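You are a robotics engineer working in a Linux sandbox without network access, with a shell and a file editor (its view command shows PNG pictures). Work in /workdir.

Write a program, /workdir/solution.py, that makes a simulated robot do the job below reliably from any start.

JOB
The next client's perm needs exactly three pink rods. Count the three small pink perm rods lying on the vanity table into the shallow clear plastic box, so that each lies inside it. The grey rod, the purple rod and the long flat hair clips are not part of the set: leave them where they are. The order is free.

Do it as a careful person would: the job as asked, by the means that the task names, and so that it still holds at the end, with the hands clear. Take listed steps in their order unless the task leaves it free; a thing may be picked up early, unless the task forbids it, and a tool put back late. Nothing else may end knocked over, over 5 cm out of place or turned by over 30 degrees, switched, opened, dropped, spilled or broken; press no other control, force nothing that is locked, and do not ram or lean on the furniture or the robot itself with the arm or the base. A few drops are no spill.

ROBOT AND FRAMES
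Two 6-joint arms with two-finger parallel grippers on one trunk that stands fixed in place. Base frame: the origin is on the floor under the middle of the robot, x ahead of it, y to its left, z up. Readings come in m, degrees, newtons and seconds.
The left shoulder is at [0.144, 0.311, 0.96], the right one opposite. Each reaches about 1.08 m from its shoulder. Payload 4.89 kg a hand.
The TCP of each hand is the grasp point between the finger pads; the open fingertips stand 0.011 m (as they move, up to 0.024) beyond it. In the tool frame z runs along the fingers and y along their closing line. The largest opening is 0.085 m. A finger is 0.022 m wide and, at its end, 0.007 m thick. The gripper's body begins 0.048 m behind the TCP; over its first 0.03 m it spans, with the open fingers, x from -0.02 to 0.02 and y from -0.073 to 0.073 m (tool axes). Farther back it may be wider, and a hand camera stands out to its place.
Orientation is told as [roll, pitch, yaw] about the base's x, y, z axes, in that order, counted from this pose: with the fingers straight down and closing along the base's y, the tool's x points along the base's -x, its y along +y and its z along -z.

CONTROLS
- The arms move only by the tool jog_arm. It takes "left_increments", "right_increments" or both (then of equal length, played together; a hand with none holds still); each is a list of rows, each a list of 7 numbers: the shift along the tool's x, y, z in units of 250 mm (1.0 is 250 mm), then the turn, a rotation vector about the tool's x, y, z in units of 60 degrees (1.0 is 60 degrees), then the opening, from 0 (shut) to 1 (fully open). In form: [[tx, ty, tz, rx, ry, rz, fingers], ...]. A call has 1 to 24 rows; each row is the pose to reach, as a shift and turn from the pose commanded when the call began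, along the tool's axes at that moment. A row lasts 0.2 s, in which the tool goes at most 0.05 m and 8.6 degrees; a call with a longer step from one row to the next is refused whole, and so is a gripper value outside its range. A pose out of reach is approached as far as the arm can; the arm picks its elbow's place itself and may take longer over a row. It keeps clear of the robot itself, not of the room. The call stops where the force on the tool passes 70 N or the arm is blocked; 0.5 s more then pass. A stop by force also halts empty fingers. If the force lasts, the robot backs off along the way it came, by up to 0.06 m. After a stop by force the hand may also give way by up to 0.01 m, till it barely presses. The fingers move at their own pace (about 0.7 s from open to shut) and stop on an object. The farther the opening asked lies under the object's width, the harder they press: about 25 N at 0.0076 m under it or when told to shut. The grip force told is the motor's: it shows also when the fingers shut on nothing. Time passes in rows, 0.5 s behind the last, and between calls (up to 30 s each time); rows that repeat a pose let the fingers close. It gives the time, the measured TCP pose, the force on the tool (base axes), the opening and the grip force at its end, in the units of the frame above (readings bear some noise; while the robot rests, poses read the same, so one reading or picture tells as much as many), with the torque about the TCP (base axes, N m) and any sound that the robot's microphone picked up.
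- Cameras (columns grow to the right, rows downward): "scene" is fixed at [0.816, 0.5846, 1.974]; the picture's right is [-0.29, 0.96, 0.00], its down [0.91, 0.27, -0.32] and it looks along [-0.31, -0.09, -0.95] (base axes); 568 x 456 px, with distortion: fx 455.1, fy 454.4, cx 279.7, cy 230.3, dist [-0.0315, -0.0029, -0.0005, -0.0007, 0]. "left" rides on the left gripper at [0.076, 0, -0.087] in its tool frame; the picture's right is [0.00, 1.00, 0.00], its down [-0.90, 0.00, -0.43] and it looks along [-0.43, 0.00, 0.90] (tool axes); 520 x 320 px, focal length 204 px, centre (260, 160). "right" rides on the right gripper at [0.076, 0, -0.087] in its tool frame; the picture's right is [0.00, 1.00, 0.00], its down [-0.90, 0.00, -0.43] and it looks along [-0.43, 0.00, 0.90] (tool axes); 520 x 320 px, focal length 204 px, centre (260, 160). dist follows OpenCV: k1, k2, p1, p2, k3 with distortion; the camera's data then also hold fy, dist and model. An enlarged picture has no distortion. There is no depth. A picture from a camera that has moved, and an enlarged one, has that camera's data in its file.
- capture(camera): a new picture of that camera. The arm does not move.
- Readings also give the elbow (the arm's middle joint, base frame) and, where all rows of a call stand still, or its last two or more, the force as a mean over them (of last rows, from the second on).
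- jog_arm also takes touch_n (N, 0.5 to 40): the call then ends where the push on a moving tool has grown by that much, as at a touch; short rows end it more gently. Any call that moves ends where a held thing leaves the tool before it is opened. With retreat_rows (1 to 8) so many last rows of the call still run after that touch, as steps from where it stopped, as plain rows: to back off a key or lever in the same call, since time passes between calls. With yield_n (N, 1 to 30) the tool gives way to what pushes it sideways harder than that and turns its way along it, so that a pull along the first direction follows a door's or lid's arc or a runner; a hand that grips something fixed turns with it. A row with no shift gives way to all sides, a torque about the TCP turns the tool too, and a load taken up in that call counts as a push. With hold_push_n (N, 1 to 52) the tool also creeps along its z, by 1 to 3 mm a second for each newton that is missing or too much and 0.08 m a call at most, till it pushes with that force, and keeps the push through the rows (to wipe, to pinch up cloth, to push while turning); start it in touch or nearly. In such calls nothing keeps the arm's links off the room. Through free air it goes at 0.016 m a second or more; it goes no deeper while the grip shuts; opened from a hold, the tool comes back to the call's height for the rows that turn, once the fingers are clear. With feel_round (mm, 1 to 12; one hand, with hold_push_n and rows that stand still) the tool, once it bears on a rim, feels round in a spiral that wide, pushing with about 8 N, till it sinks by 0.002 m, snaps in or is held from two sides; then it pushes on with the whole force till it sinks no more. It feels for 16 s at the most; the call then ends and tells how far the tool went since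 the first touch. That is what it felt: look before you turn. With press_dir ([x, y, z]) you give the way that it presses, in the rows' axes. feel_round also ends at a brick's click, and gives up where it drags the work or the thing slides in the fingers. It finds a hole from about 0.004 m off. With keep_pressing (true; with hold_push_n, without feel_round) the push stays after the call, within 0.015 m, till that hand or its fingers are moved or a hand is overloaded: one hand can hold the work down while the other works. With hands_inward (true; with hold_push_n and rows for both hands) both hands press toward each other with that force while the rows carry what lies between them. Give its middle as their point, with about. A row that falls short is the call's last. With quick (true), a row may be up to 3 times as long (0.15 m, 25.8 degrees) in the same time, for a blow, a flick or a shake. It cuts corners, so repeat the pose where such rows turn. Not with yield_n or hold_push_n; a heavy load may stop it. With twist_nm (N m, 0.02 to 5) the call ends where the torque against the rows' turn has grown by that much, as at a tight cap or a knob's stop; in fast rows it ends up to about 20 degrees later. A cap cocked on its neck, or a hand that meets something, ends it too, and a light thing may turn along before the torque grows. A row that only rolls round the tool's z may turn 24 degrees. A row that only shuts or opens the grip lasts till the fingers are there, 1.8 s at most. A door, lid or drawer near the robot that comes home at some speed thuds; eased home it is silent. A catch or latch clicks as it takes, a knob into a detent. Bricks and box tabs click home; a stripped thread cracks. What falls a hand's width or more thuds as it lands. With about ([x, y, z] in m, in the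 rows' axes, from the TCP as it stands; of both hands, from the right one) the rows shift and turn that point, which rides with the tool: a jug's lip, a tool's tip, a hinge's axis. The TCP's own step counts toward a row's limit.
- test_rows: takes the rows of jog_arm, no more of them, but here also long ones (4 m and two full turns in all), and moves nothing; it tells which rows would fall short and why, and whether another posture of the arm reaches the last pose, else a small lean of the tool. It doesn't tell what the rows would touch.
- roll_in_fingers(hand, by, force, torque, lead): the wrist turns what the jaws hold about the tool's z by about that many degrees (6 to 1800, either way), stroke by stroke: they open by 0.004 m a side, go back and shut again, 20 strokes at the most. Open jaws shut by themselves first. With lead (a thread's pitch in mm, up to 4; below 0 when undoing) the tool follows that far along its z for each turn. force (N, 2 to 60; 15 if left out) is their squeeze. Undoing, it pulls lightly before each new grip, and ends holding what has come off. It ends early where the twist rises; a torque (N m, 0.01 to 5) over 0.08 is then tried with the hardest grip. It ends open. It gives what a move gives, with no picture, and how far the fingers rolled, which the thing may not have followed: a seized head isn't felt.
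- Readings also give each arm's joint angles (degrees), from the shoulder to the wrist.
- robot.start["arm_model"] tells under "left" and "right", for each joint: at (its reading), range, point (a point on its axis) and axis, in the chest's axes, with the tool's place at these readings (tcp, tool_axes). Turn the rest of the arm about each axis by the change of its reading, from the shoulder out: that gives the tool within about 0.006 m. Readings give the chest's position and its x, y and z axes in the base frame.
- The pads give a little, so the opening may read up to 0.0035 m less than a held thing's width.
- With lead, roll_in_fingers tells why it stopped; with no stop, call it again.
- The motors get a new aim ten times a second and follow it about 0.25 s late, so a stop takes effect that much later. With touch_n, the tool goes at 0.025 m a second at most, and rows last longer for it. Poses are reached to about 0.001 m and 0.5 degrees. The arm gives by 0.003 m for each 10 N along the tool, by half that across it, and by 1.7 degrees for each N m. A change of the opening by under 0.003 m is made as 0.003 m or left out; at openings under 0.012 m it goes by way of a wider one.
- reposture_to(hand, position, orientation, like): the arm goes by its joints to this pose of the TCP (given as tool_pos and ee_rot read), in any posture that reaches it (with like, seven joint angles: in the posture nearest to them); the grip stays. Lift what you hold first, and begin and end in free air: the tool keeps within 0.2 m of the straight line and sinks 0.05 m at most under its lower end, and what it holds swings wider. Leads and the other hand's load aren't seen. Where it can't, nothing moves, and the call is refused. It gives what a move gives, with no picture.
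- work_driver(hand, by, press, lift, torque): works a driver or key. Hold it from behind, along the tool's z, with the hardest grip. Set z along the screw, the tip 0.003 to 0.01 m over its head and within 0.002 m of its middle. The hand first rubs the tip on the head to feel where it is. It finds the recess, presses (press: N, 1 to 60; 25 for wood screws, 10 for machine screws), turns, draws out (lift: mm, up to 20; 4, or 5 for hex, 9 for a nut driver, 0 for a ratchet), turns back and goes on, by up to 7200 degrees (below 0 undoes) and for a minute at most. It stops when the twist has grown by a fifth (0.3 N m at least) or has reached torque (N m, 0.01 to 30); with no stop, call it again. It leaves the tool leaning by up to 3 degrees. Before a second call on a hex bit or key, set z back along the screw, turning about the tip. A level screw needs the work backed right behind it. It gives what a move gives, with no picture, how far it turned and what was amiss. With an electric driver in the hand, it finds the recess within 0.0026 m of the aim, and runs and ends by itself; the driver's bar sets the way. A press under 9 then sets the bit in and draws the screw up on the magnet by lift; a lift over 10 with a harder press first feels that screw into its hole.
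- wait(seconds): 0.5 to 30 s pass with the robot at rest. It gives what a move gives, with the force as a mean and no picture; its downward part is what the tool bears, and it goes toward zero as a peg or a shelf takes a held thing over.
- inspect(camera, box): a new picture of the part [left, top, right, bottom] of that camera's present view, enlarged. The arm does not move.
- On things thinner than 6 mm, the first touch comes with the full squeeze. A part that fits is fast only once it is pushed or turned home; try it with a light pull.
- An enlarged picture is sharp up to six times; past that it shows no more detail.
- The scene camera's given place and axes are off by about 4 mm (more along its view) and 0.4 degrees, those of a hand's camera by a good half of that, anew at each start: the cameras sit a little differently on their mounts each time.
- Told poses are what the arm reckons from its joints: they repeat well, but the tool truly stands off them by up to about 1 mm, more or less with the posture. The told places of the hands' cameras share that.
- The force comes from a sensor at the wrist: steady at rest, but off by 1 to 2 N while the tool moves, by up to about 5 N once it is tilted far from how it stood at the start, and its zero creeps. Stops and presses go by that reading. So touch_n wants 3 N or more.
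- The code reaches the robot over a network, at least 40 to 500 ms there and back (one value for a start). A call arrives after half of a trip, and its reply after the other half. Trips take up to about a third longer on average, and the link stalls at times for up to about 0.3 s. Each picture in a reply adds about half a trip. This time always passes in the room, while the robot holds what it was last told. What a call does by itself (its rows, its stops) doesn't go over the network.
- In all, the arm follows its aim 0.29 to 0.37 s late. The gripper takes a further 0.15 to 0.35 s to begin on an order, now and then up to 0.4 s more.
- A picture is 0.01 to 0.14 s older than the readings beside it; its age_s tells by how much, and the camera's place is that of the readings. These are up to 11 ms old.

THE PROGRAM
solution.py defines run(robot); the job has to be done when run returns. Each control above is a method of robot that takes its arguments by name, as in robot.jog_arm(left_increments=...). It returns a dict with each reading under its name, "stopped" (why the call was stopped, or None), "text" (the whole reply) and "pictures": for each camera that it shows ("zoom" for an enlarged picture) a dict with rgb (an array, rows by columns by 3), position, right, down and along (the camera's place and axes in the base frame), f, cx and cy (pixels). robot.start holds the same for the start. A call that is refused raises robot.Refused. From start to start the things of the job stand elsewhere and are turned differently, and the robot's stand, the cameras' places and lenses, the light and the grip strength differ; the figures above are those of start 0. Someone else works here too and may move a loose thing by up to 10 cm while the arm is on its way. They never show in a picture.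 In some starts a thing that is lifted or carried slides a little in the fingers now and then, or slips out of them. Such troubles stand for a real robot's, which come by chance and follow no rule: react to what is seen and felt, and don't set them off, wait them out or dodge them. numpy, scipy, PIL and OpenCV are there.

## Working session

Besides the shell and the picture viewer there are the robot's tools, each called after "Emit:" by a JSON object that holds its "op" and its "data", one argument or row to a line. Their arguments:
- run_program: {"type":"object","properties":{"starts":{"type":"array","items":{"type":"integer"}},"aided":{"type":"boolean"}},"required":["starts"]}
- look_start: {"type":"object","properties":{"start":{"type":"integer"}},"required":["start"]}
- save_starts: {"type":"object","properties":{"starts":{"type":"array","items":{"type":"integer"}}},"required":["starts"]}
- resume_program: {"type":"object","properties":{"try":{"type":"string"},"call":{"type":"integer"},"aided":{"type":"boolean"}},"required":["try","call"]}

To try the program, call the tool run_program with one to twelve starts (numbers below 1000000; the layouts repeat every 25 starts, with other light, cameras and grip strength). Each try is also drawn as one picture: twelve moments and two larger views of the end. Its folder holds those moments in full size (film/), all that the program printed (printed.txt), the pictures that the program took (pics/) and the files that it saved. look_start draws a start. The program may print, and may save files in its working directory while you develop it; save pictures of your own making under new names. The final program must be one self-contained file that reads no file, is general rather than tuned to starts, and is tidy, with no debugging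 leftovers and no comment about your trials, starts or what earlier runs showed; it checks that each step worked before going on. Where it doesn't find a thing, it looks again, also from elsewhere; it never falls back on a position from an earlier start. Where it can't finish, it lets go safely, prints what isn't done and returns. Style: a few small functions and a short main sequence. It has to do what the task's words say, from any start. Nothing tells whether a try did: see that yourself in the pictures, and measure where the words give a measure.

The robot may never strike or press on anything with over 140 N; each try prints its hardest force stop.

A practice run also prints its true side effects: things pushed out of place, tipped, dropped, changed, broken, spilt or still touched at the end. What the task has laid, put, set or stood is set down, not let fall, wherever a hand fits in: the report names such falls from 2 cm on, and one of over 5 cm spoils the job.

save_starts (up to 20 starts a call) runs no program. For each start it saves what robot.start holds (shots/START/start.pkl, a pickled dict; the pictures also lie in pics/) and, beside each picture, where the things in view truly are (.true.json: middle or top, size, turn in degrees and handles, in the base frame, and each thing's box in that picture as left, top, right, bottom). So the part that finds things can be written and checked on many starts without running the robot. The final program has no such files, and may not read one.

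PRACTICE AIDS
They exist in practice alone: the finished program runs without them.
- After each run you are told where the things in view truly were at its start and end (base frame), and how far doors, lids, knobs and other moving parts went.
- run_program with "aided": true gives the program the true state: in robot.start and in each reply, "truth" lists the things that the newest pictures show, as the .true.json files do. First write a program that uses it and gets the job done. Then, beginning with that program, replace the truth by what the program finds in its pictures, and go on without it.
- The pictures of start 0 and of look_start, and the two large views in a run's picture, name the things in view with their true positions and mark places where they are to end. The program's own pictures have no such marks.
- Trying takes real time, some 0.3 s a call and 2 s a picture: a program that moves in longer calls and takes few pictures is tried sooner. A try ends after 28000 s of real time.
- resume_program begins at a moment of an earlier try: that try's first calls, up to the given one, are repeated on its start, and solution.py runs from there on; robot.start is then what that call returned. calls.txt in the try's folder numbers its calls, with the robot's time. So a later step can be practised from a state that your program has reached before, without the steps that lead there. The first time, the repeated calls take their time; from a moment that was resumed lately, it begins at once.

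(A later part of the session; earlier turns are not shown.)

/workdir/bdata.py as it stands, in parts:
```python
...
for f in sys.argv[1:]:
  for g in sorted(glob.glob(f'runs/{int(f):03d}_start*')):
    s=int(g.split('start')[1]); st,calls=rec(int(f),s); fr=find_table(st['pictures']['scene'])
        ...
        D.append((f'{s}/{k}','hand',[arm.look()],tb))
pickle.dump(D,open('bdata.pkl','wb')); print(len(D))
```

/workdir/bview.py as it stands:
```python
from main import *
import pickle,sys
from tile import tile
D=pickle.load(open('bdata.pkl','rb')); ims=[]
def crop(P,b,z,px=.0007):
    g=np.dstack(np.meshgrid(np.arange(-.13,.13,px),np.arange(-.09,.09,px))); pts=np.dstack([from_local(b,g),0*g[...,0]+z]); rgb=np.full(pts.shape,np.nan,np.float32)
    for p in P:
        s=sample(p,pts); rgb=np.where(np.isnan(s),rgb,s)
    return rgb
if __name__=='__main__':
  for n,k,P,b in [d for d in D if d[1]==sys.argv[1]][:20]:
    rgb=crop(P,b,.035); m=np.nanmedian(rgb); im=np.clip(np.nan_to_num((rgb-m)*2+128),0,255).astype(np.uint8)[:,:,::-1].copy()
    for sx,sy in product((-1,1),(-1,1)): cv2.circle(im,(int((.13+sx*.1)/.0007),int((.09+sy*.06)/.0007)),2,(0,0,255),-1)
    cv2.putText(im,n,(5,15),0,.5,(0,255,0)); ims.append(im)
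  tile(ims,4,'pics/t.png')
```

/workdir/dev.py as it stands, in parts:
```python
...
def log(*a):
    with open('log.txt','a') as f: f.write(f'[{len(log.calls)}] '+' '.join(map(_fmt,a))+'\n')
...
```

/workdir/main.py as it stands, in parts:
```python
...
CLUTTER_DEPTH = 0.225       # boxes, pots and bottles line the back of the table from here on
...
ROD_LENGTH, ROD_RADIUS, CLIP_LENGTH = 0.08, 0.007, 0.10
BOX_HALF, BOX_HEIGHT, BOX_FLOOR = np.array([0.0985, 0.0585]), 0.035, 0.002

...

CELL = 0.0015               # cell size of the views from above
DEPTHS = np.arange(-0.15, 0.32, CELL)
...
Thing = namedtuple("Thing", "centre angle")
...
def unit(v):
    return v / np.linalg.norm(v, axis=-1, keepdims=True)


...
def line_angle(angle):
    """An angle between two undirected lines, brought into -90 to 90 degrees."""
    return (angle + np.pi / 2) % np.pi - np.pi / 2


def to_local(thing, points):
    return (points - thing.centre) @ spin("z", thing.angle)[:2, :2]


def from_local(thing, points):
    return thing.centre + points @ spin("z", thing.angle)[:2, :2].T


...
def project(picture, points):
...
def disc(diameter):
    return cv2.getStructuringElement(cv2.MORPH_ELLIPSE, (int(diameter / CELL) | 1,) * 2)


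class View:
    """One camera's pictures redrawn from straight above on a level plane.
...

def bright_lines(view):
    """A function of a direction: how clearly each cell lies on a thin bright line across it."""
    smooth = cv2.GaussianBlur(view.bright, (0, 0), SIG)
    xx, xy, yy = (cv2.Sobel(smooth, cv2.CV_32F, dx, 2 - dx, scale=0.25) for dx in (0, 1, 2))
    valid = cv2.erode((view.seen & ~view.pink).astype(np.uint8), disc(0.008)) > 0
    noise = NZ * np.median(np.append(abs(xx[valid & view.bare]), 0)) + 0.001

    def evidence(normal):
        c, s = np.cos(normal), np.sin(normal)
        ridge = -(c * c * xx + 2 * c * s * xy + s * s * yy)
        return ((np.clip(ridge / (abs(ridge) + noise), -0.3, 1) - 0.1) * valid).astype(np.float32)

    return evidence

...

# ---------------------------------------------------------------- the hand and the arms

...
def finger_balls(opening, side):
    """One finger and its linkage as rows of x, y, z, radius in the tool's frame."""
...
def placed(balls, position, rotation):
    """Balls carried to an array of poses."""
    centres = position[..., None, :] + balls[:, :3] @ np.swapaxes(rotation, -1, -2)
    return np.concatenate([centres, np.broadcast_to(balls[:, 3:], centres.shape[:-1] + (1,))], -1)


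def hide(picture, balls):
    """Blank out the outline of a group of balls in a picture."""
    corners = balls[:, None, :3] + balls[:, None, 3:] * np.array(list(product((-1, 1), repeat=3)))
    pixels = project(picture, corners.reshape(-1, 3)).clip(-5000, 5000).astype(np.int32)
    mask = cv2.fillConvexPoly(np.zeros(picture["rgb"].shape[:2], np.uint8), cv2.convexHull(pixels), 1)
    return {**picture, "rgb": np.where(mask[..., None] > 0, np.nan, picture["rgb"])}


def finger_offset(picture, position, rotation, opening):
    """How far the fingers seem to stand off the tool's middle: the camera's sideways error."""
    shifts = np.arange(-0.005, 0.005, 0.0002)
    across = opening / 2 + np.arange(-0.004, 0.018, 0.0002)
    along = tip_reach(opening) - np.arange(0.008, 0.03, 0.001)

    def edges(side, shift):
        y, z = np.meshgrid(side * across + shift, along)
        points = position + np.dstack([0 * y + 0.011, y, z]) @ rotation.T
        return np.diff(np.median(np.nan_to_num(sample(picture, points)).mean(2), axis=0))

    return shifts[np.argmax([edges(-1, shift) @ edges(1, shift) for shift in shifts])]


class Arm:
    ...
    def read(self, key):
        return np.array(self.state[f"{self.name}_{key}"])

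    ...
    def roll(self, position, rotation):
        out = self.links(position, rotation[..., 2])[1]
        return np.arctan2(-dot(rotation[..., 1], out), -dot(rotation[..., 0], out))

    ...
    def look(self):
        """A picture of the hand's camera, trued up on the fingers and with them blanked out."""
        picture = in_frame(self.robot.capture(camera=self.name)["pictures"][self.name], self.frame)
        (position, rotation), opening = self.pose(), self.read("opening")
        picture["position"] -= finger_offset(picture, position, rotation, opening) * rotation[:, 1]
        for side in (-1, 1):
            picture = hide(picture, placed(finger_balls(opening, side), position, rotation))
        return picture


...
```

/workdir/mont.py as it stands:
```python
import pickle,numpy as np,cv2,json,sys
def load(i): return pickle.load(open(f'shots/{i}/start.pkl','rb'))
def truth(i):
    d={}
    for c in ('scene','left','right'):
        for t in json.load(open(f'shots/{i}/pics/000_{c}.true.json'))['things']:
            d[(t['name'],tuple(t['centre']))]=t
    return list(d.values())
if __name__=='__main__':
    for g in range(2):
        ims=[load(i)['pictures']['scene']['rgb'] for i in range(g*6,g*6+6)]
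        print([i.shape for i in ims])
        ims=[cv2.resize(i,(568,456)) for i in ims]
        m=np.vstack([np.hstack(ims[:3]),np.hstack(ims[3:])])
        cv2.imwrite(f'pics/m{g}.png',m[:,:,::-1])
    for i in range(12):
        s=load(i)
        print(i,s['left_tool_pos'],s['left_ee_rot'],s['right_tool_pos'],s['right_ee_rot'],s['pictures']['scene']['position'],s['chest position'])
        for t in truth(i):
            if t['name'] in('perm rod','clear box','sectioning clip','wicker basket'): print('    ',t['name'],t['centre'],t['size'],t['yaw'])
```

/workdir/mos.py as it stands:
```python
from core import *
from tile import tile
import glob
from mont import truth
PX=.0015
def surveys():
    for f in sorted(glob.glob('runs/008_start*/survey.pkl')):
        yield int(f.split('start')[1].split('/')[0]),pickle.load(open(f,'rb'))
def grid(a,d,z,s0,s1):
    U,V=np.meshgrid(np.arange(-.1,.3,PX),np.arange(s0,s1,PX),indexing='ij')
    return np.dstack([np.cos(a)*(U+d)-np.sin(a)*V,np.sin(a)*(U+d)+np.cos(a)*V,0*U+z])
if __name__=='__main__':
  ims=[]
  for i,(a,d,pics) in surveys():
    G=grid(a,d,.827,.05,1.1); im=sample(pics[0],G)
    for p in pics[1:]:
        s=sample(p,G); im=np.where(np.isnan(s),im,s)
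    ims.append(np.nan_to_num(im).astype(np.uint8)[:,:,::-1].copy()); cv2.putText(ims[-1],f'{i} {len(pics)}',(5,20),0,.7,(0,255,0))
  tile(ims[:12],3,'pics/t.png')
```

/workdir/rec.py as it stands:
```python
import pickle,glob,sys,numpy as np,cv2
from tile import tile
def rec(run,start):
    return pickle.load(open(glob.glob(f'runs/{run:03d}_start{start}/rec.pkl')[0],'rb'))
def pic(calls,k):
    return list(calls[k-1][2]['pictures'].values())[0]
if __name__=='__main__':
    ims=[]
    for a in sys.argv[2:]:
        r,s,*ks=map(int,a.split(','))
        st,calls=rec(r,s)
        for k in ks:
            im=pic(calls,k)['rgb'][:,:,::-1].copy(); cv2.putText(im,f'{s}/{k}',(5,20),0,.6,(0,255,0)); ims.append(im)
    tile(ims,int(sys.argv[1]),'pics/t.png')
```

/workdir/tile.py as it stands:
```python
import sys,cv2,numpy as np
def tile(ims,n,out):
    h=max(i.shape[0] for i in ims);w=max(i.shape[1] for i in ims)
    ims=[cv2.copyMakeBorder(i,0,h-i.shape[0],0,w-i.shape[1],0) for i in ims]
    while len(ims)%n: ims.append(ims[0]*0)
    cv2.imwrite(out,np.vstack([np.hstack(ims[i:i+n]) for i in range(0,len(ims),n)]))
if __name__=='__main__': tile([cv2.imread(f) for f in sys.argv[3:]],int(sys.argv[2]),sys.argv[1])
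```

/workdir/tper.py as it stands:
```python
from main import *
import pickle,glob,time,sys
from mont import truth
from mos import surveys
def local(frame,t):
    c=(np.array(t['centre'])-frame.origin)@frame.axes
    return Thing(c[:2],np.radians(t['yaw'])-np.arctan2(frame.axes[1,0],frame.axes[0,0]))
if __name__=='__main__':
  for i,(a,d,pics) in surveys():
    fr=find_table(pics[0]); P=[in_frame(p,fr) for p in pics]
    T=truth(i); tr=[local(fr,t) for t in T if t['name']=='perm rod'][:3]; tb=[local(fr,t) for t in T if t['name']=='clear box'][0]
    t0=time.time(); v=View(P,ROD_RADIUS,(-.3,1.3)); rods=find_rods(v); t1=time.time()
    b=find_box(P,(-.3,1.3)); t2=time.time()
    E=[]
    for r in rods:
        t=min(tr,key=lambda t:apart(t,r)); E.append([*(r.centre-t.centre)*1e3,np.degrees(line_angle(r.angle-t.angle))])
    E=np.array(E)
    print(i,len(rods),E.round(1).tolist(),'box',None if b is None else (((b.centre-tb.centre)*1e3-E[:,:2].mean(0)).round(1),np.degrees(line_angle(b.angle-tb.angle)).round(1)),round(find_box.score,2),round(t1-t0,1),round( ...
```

View /workdir/pics/t.png

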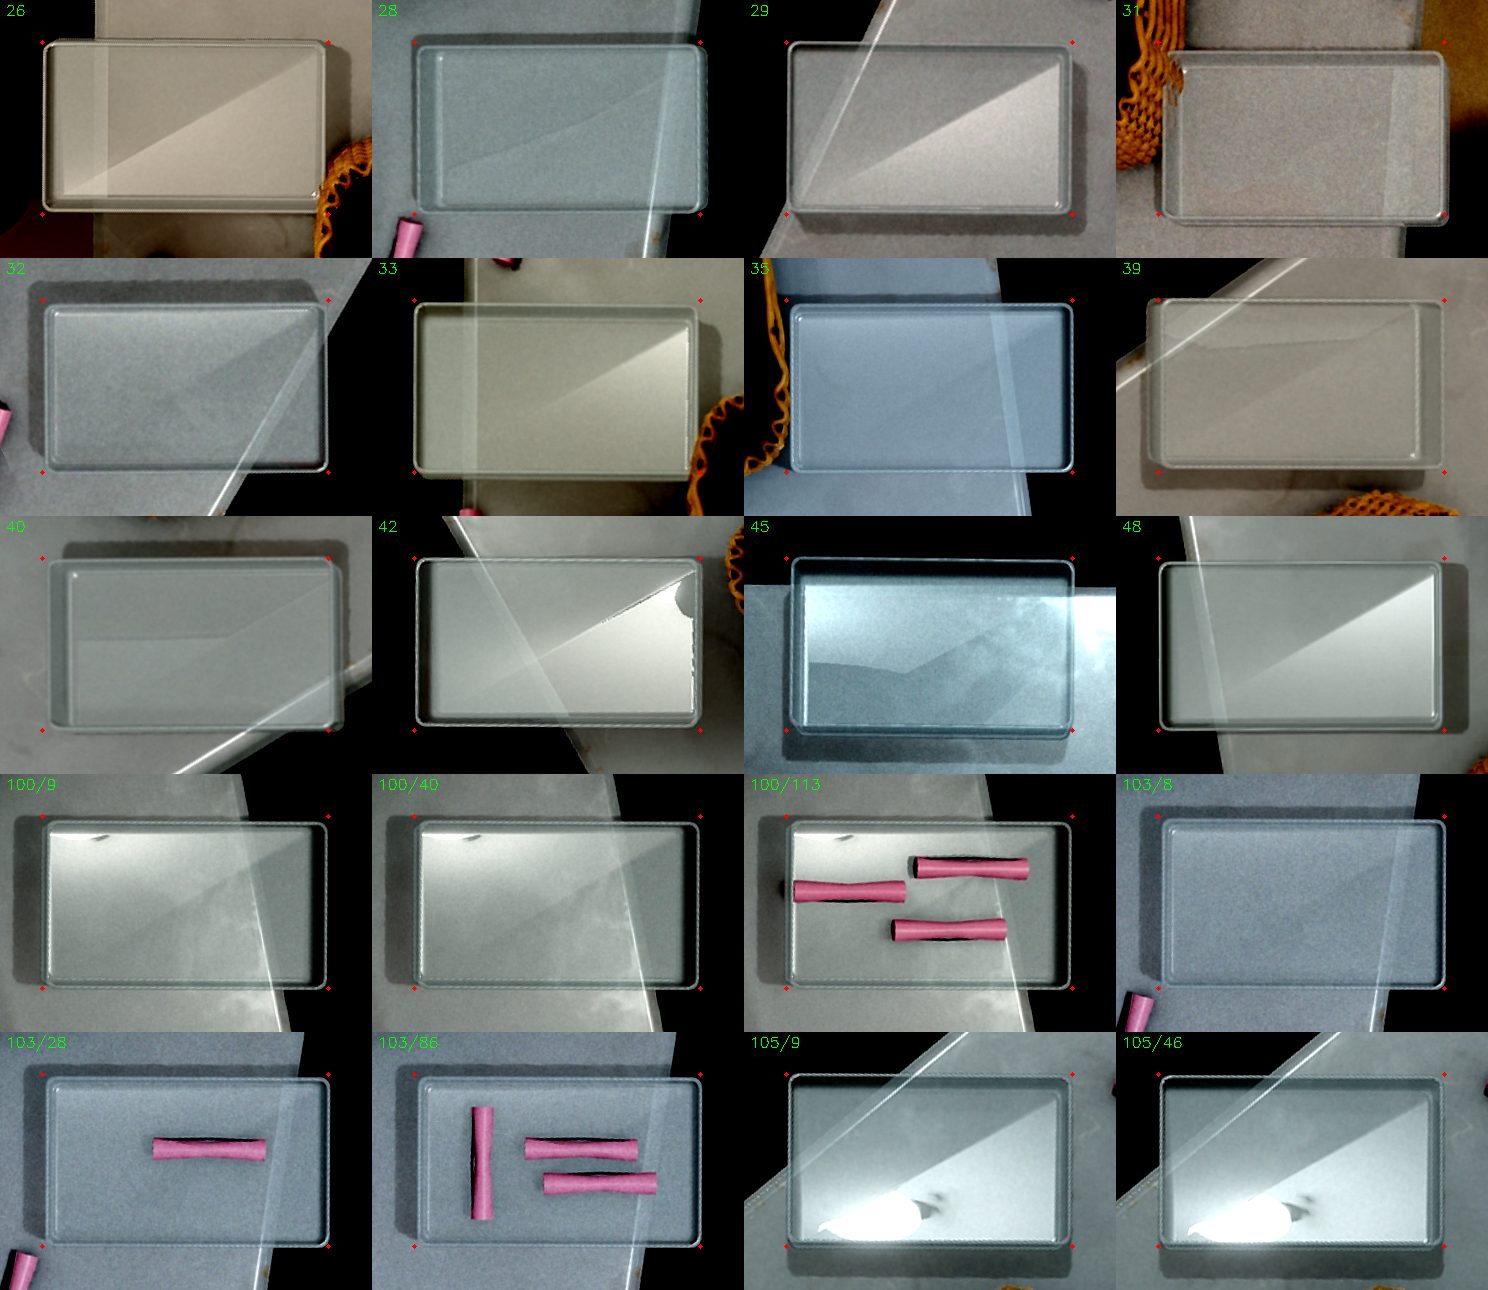

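```bash
cd /workdir && cat > bprof.py <<'E'
from bview import *
import warnings; warnings.simplefilter('ignore')
px=.0004; out=[]
for r,(kind,z) in enumerate([('scene',.035),('scene',.002),('hand',.035),('hand',.002)]):
  rows=[]
  for n,k,P,b in [d for d in D if d[1]==kind][:21 if kind=='scene' else 40]:
    g=np.log(crop(P,b,z,px).mean(2)+15); X=np.arange(-.13,.13,px); Y=np.arange(-.09,.09,px)
    pa=np.nanmedian(g[abs(Y)<.045],0); pb=np.nanmedian(g[:,abs(X)<.085],1); row=[]
    for c,(p,U,h,s) in enumerate([(pa,X,.1,1),(pa,X,.1,-1),(pb,Y,.06,1),(pb,Y,.06,-1)]):
        q=np.interp(s*(h+np.arange(-.02,.02,.0001)),U,p); q=np.nan_to_num(128+500*(q-np.nanmedian(q[:260]))).clip(0,255); row.append(q)
    rows+= [np.concatenate(row)]*8
  im=cv2.cvtColor(np.array(rows).astype(np.uint8),cv2.COLOR_GRAY2BGR); im[::2,200::400]=(0,0,255); im[::4,150::400]=(0,255,0); im[:,::400]=(255,0,0); im[-3:]=(255,0,0); out.append(im)
cv2.imwrite('pics/t.png',np.vstack(out))
E
python3 bprof.py
```

```text
(no output)
```

View /workdir/pics/t.png

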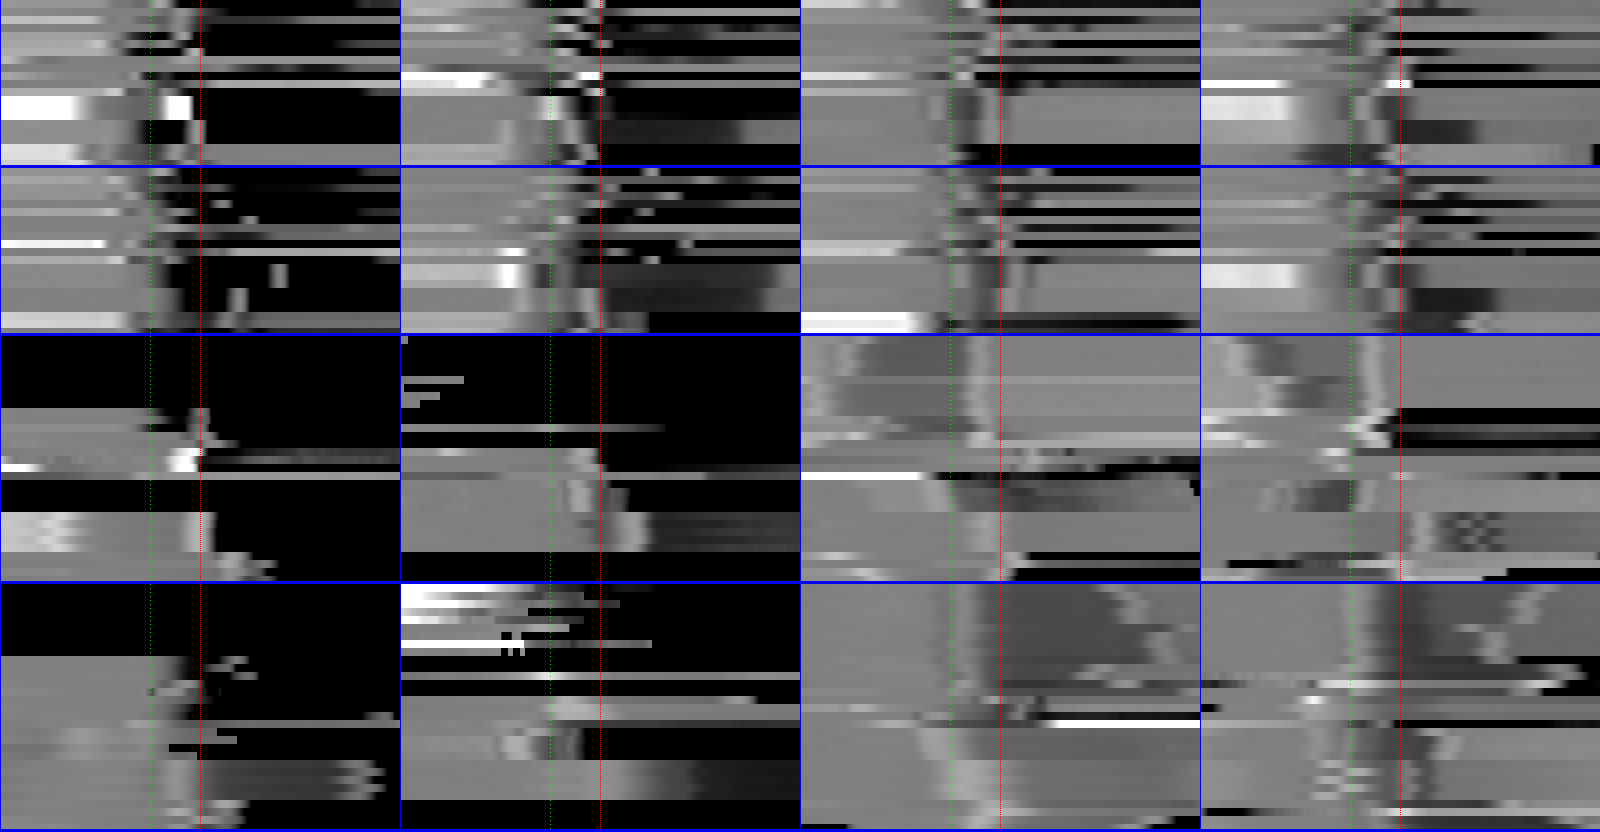

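```bash
cd /workdir && python3 - <<'E'
s=open('main.py').read()
old=s[s.index("def hide(picture, balls):"):s.index("def finger_offset")]
new='''def hide(picture, balls):
    """Blank out the outline of a group of balls in a picture."""
    directions = unit(np.array([d for d in product((-1, 0, 1), repeat=3) if any(d)]))
    surface = balls[:, None, :3] + balls[:, None, 3:] * directions
    pixels = project(picture, surface.reshape(-1, 3)).clip(-5000, 5000).astype(np.int32)
    mask = cv2.fillConvexPoly(np.zeros(picture["rgb"].shape[:2], np.uint8), cv2.convexHull(pixels), 1)
    return {**picture, "rgb": np.where(mask[..., None] > 0, np.nan, picture["rgb"])}


'''
s=s.replace(old,new)
s=s.replace('''        for side in (-1, 1):
            picture = hide(picture, placed(finger_balls(opening, side), position, rotation))
''','''        for side, part in product((-1, 1), (np.s_[:7], np.s_[6:])):
            picture = hide(picture, placed(finger_balls(opening, side)[part], position, rotation))
''')
open('main.py','w').write(s)
E
python3 bdata.py 9; python3 - <<'E'
import pickle,numpy as np
from tile import tile
D=pickle.load(open('/workdir/bdata.pkl','rb'))
ims=[np.where(np.isnan(d[2][0]['rgb']),[0,120,0],d[2][0]['rgb']).astype(np.uint8)[:,:,::-1] for d in D if d[0] in('100/18','103/73','105/55','105/22')]
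tile(ims,2,'/workdir/pics/t.png')
E
```

```text
52
```

View /workdir/pics/t.png

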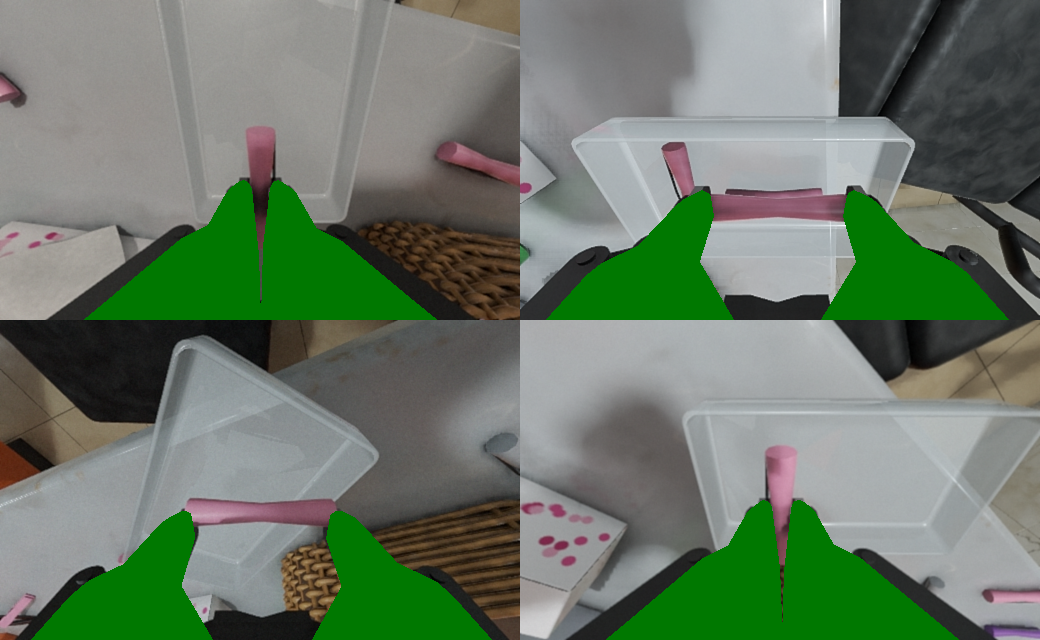

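```bash
cd /workdir && sed -i 's/surface = balls\[:, None, :3\] + balls\[:, None, 3:\] \* directions/surface = balls[:, None, :3] + (balls[:, None, 3:] + 0.003) * directions/' main.py && python3 bdata.py 9 && nproc && cat > btune.py <<'E'
from main import *
import pickle,sys,itertools
from multiprocessing import Pool
cv2.setNumThreads(1)
D=pickle.load(open('bdata.pkl','rb'))
V=[]
for n,k,P,b in D:
    sp=b.centre[1]+np.array([-.22,.22]); V.append((n,k,View(P,.0345,sp),View(P,.003,sp),b))
def grid(n):
    st=np.arange(-n,n+1)*CELL; return np.dstack(np.meshgrid(st,st,indexing='ij'))
def evid(view,normal,p):
    across,along=to_local(Thing(0,normal),grid(8)).transpose(2,0,1)
    def band(o):
        w=np.exp(-.5*((across-o)/p['bw'])**2-.5*(along/p['bl'])**2); return w/w.sum()
    a,b=(cv2.filter2D(view.bright,-1,band(0)-band(s*p['d'])) for s in(-1,1))
    peak=p['mix']*np.minimum(a,b)+(1-p['mix'])*(a+b)/2
    valid=cv2.erode((view.seen&~view.pink).astype(np.uint8),disc(.008))>0
    e=np.clip(peak/(abs(peak)+p['nz']),p['lo'],1)-p['bias']
    return (e*valid).astype(np.float32)
def smap(rim,floor,angle,p):
    loc=abs(to_local(Thing(0,angle),grid(72))); sc=0
    H=np.array([.1,.06])
    for (v,half,w),side in product(((rim,H-p['ri'],1),(floor,H-p['fi'],p['wf'])),(0,1)):
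        e=evid(v,angle+side*np.pi/2,p)
        if p['dil']: e=cv2.dilate(e,cv2.getStructuringElement(cv2.MORPH_CROSS,(3,3)))*p['dil']+e*(1-p['dil'])
        line=np.exp(-.5*((loc[...,side]-half[side])/.0009)**2)*(loc[...,1-side]<half[1-side]-.006)
        sc=sc+cv2.filter2D(e,-1,w*line/(2*line.sum()),borderType=cv2.BORDER_CONSTANT)
    return sc/(1+p['wf'])
def one(a):
    i,p=a; n,k,rim,floor,b=V[i]; d=np.linalg.norm(rim.xy-b.centre,axis=2); ok=(rim.x>-.005)&(rim.x<.205)
    m=np.max([smap(rim,floor,b.angle+np.radians(q),p) for q in(-.7,0,.7)],0); m2=smap(rim,floor,b.angle+np.pi/2,p)
    t=m[d<.007].max(); return t,t-max(m[(d>.009)&ok].max(),m2[ok].max())
def ev(p,pool):
    return np.array(pool.map(one,[(i,p) for i in range(len(V))]))
K=np.array([v[1]=='scene' for v in V])
def obj(R): 
    return -np.mean(np.exp(-R[K,1]/R[K,0].mean()/.1))-np.mean(np.exp(-R[~K,1]/R[K,0].mean()/.1))*.5
if __name__=='__main__':
  p=dict(bw=.0008,bl=.004,d=.003,mix=1,nz=.01,lo=-.3,bias=.1,ri=.0023,fi=.005,wf=.5,dil=0)
  opts=dict(mix=[1,.7,.3,0],dil=[0,.5,1],d=[.002,.0025,.003,.004],nz=[.003,.006,.01,.02,.04],wf=[.3,.5,.8,1.2],ri=[.0015,.002,.0025],fi=[.004,.005,.006],lo=[-1,-.3,0],bias=[0,.1,.25],bl=[.002,.004,.006],bw=[.0006,.0008,.0012])
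  with Pool() as pool:
    best=obj(ev(p,pool))
    for it in range(2):
      for k,vs in opts.items():
        for v in vs:
            if v==p[k]: continue
            o=obj(ev({**p,k:v},pool))
            if o>best: best=o; p[k]=v
      print(best,p,flush=True)
    R=ev(p,pool); print(' '.join(f'{v[0]}:{r[0]:.2f}/{r[1]:.2f}' for v,r in zip(V,R)))
E
time timeout 570 python3 btune.py
```

```text
52
2
-0.3642922 {'bw': 0.0008, 'bl': 0.004, 'd': 0.0025, 'mix': 0.3, 'nz': 0.02, 'lo': 0, 'bias': 0.25, 'ri': 0.0023, 'fi': 0.005, 'wf': 0.5, 'dil': 0}
-0.2534309 {'bw': 0.0012, 'bl': 0.006, 'd': 0.002, 'mix': 0.3, 'nz': 0.02, 'lo': 0, 'bias': 0.25, 'ri': 0.0025, 'fi': 0.005, 'wf': 0.8, 'dil': 0.5}
26:0.25/0.15 28:0.12/0.07 29:0.08/0.06 31:0.18/0.10 32:0.15/0.08 33:0.14/0.08 35:0.23/0.12 39:0.07/0.05 40:0.07/0.05 42:0.15/0.09 45:0.10/0.02 48:0.11/0.09 100/9:0.11/0.05 100/40:0.11/0.04 100/113:0.11/0.04 100/18:0.08/0.01 100/20:0.08/0.00 100/22:0.07/0.00 100/24:0.08/0.00 100/26:0.08/0.00 100/49:0.07/0.01 100/51:0.08/0.01 100/53:0.08/0.01 100/55:0.08/0.01 100/76:0.16/0.06 100/78:0.16/0.08 100/99:0.12/0.05 100/101:0.21/0.07 103/8:0.14/0.08 103/28:0.13/0.08 103/86:0.13/0.08 103/17:0.20/0.09 103/53:0.14/0.07 103/73:0.13/0.07 103/75:0.14/0.07 105/9:0.06/0.06 105/46:0.08/0.07 105/401:0.08/0.05 105/18:0.02/-0.01 105/20:0.06/0.02 105/22:0.03/0.01 105/26:0.04/0.02 105/30:0.04/0.02 105/55:0.05/-0.00 105/57:0.06/0.02 105/59:0.04/-0.00 105/61:0.06/0.01 105/63:0.03/-0.01 105/86:0.09/0.02 105/88:0.09/0.01 105/90:0.09/0.03 105/92:0.02/0.00/workdir/btune.py:37: RuntimeWarning: overflow encountered in exp
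  return -np.mean(np.exp(-R[K,1]/R[K,0].mean()/.1))-np.mean(np.exp(-R[~K,1]/R[K,0].mean()/.1))*.5

real	7m41.226s
user	14m12.002s
sys	0m1.024s
```

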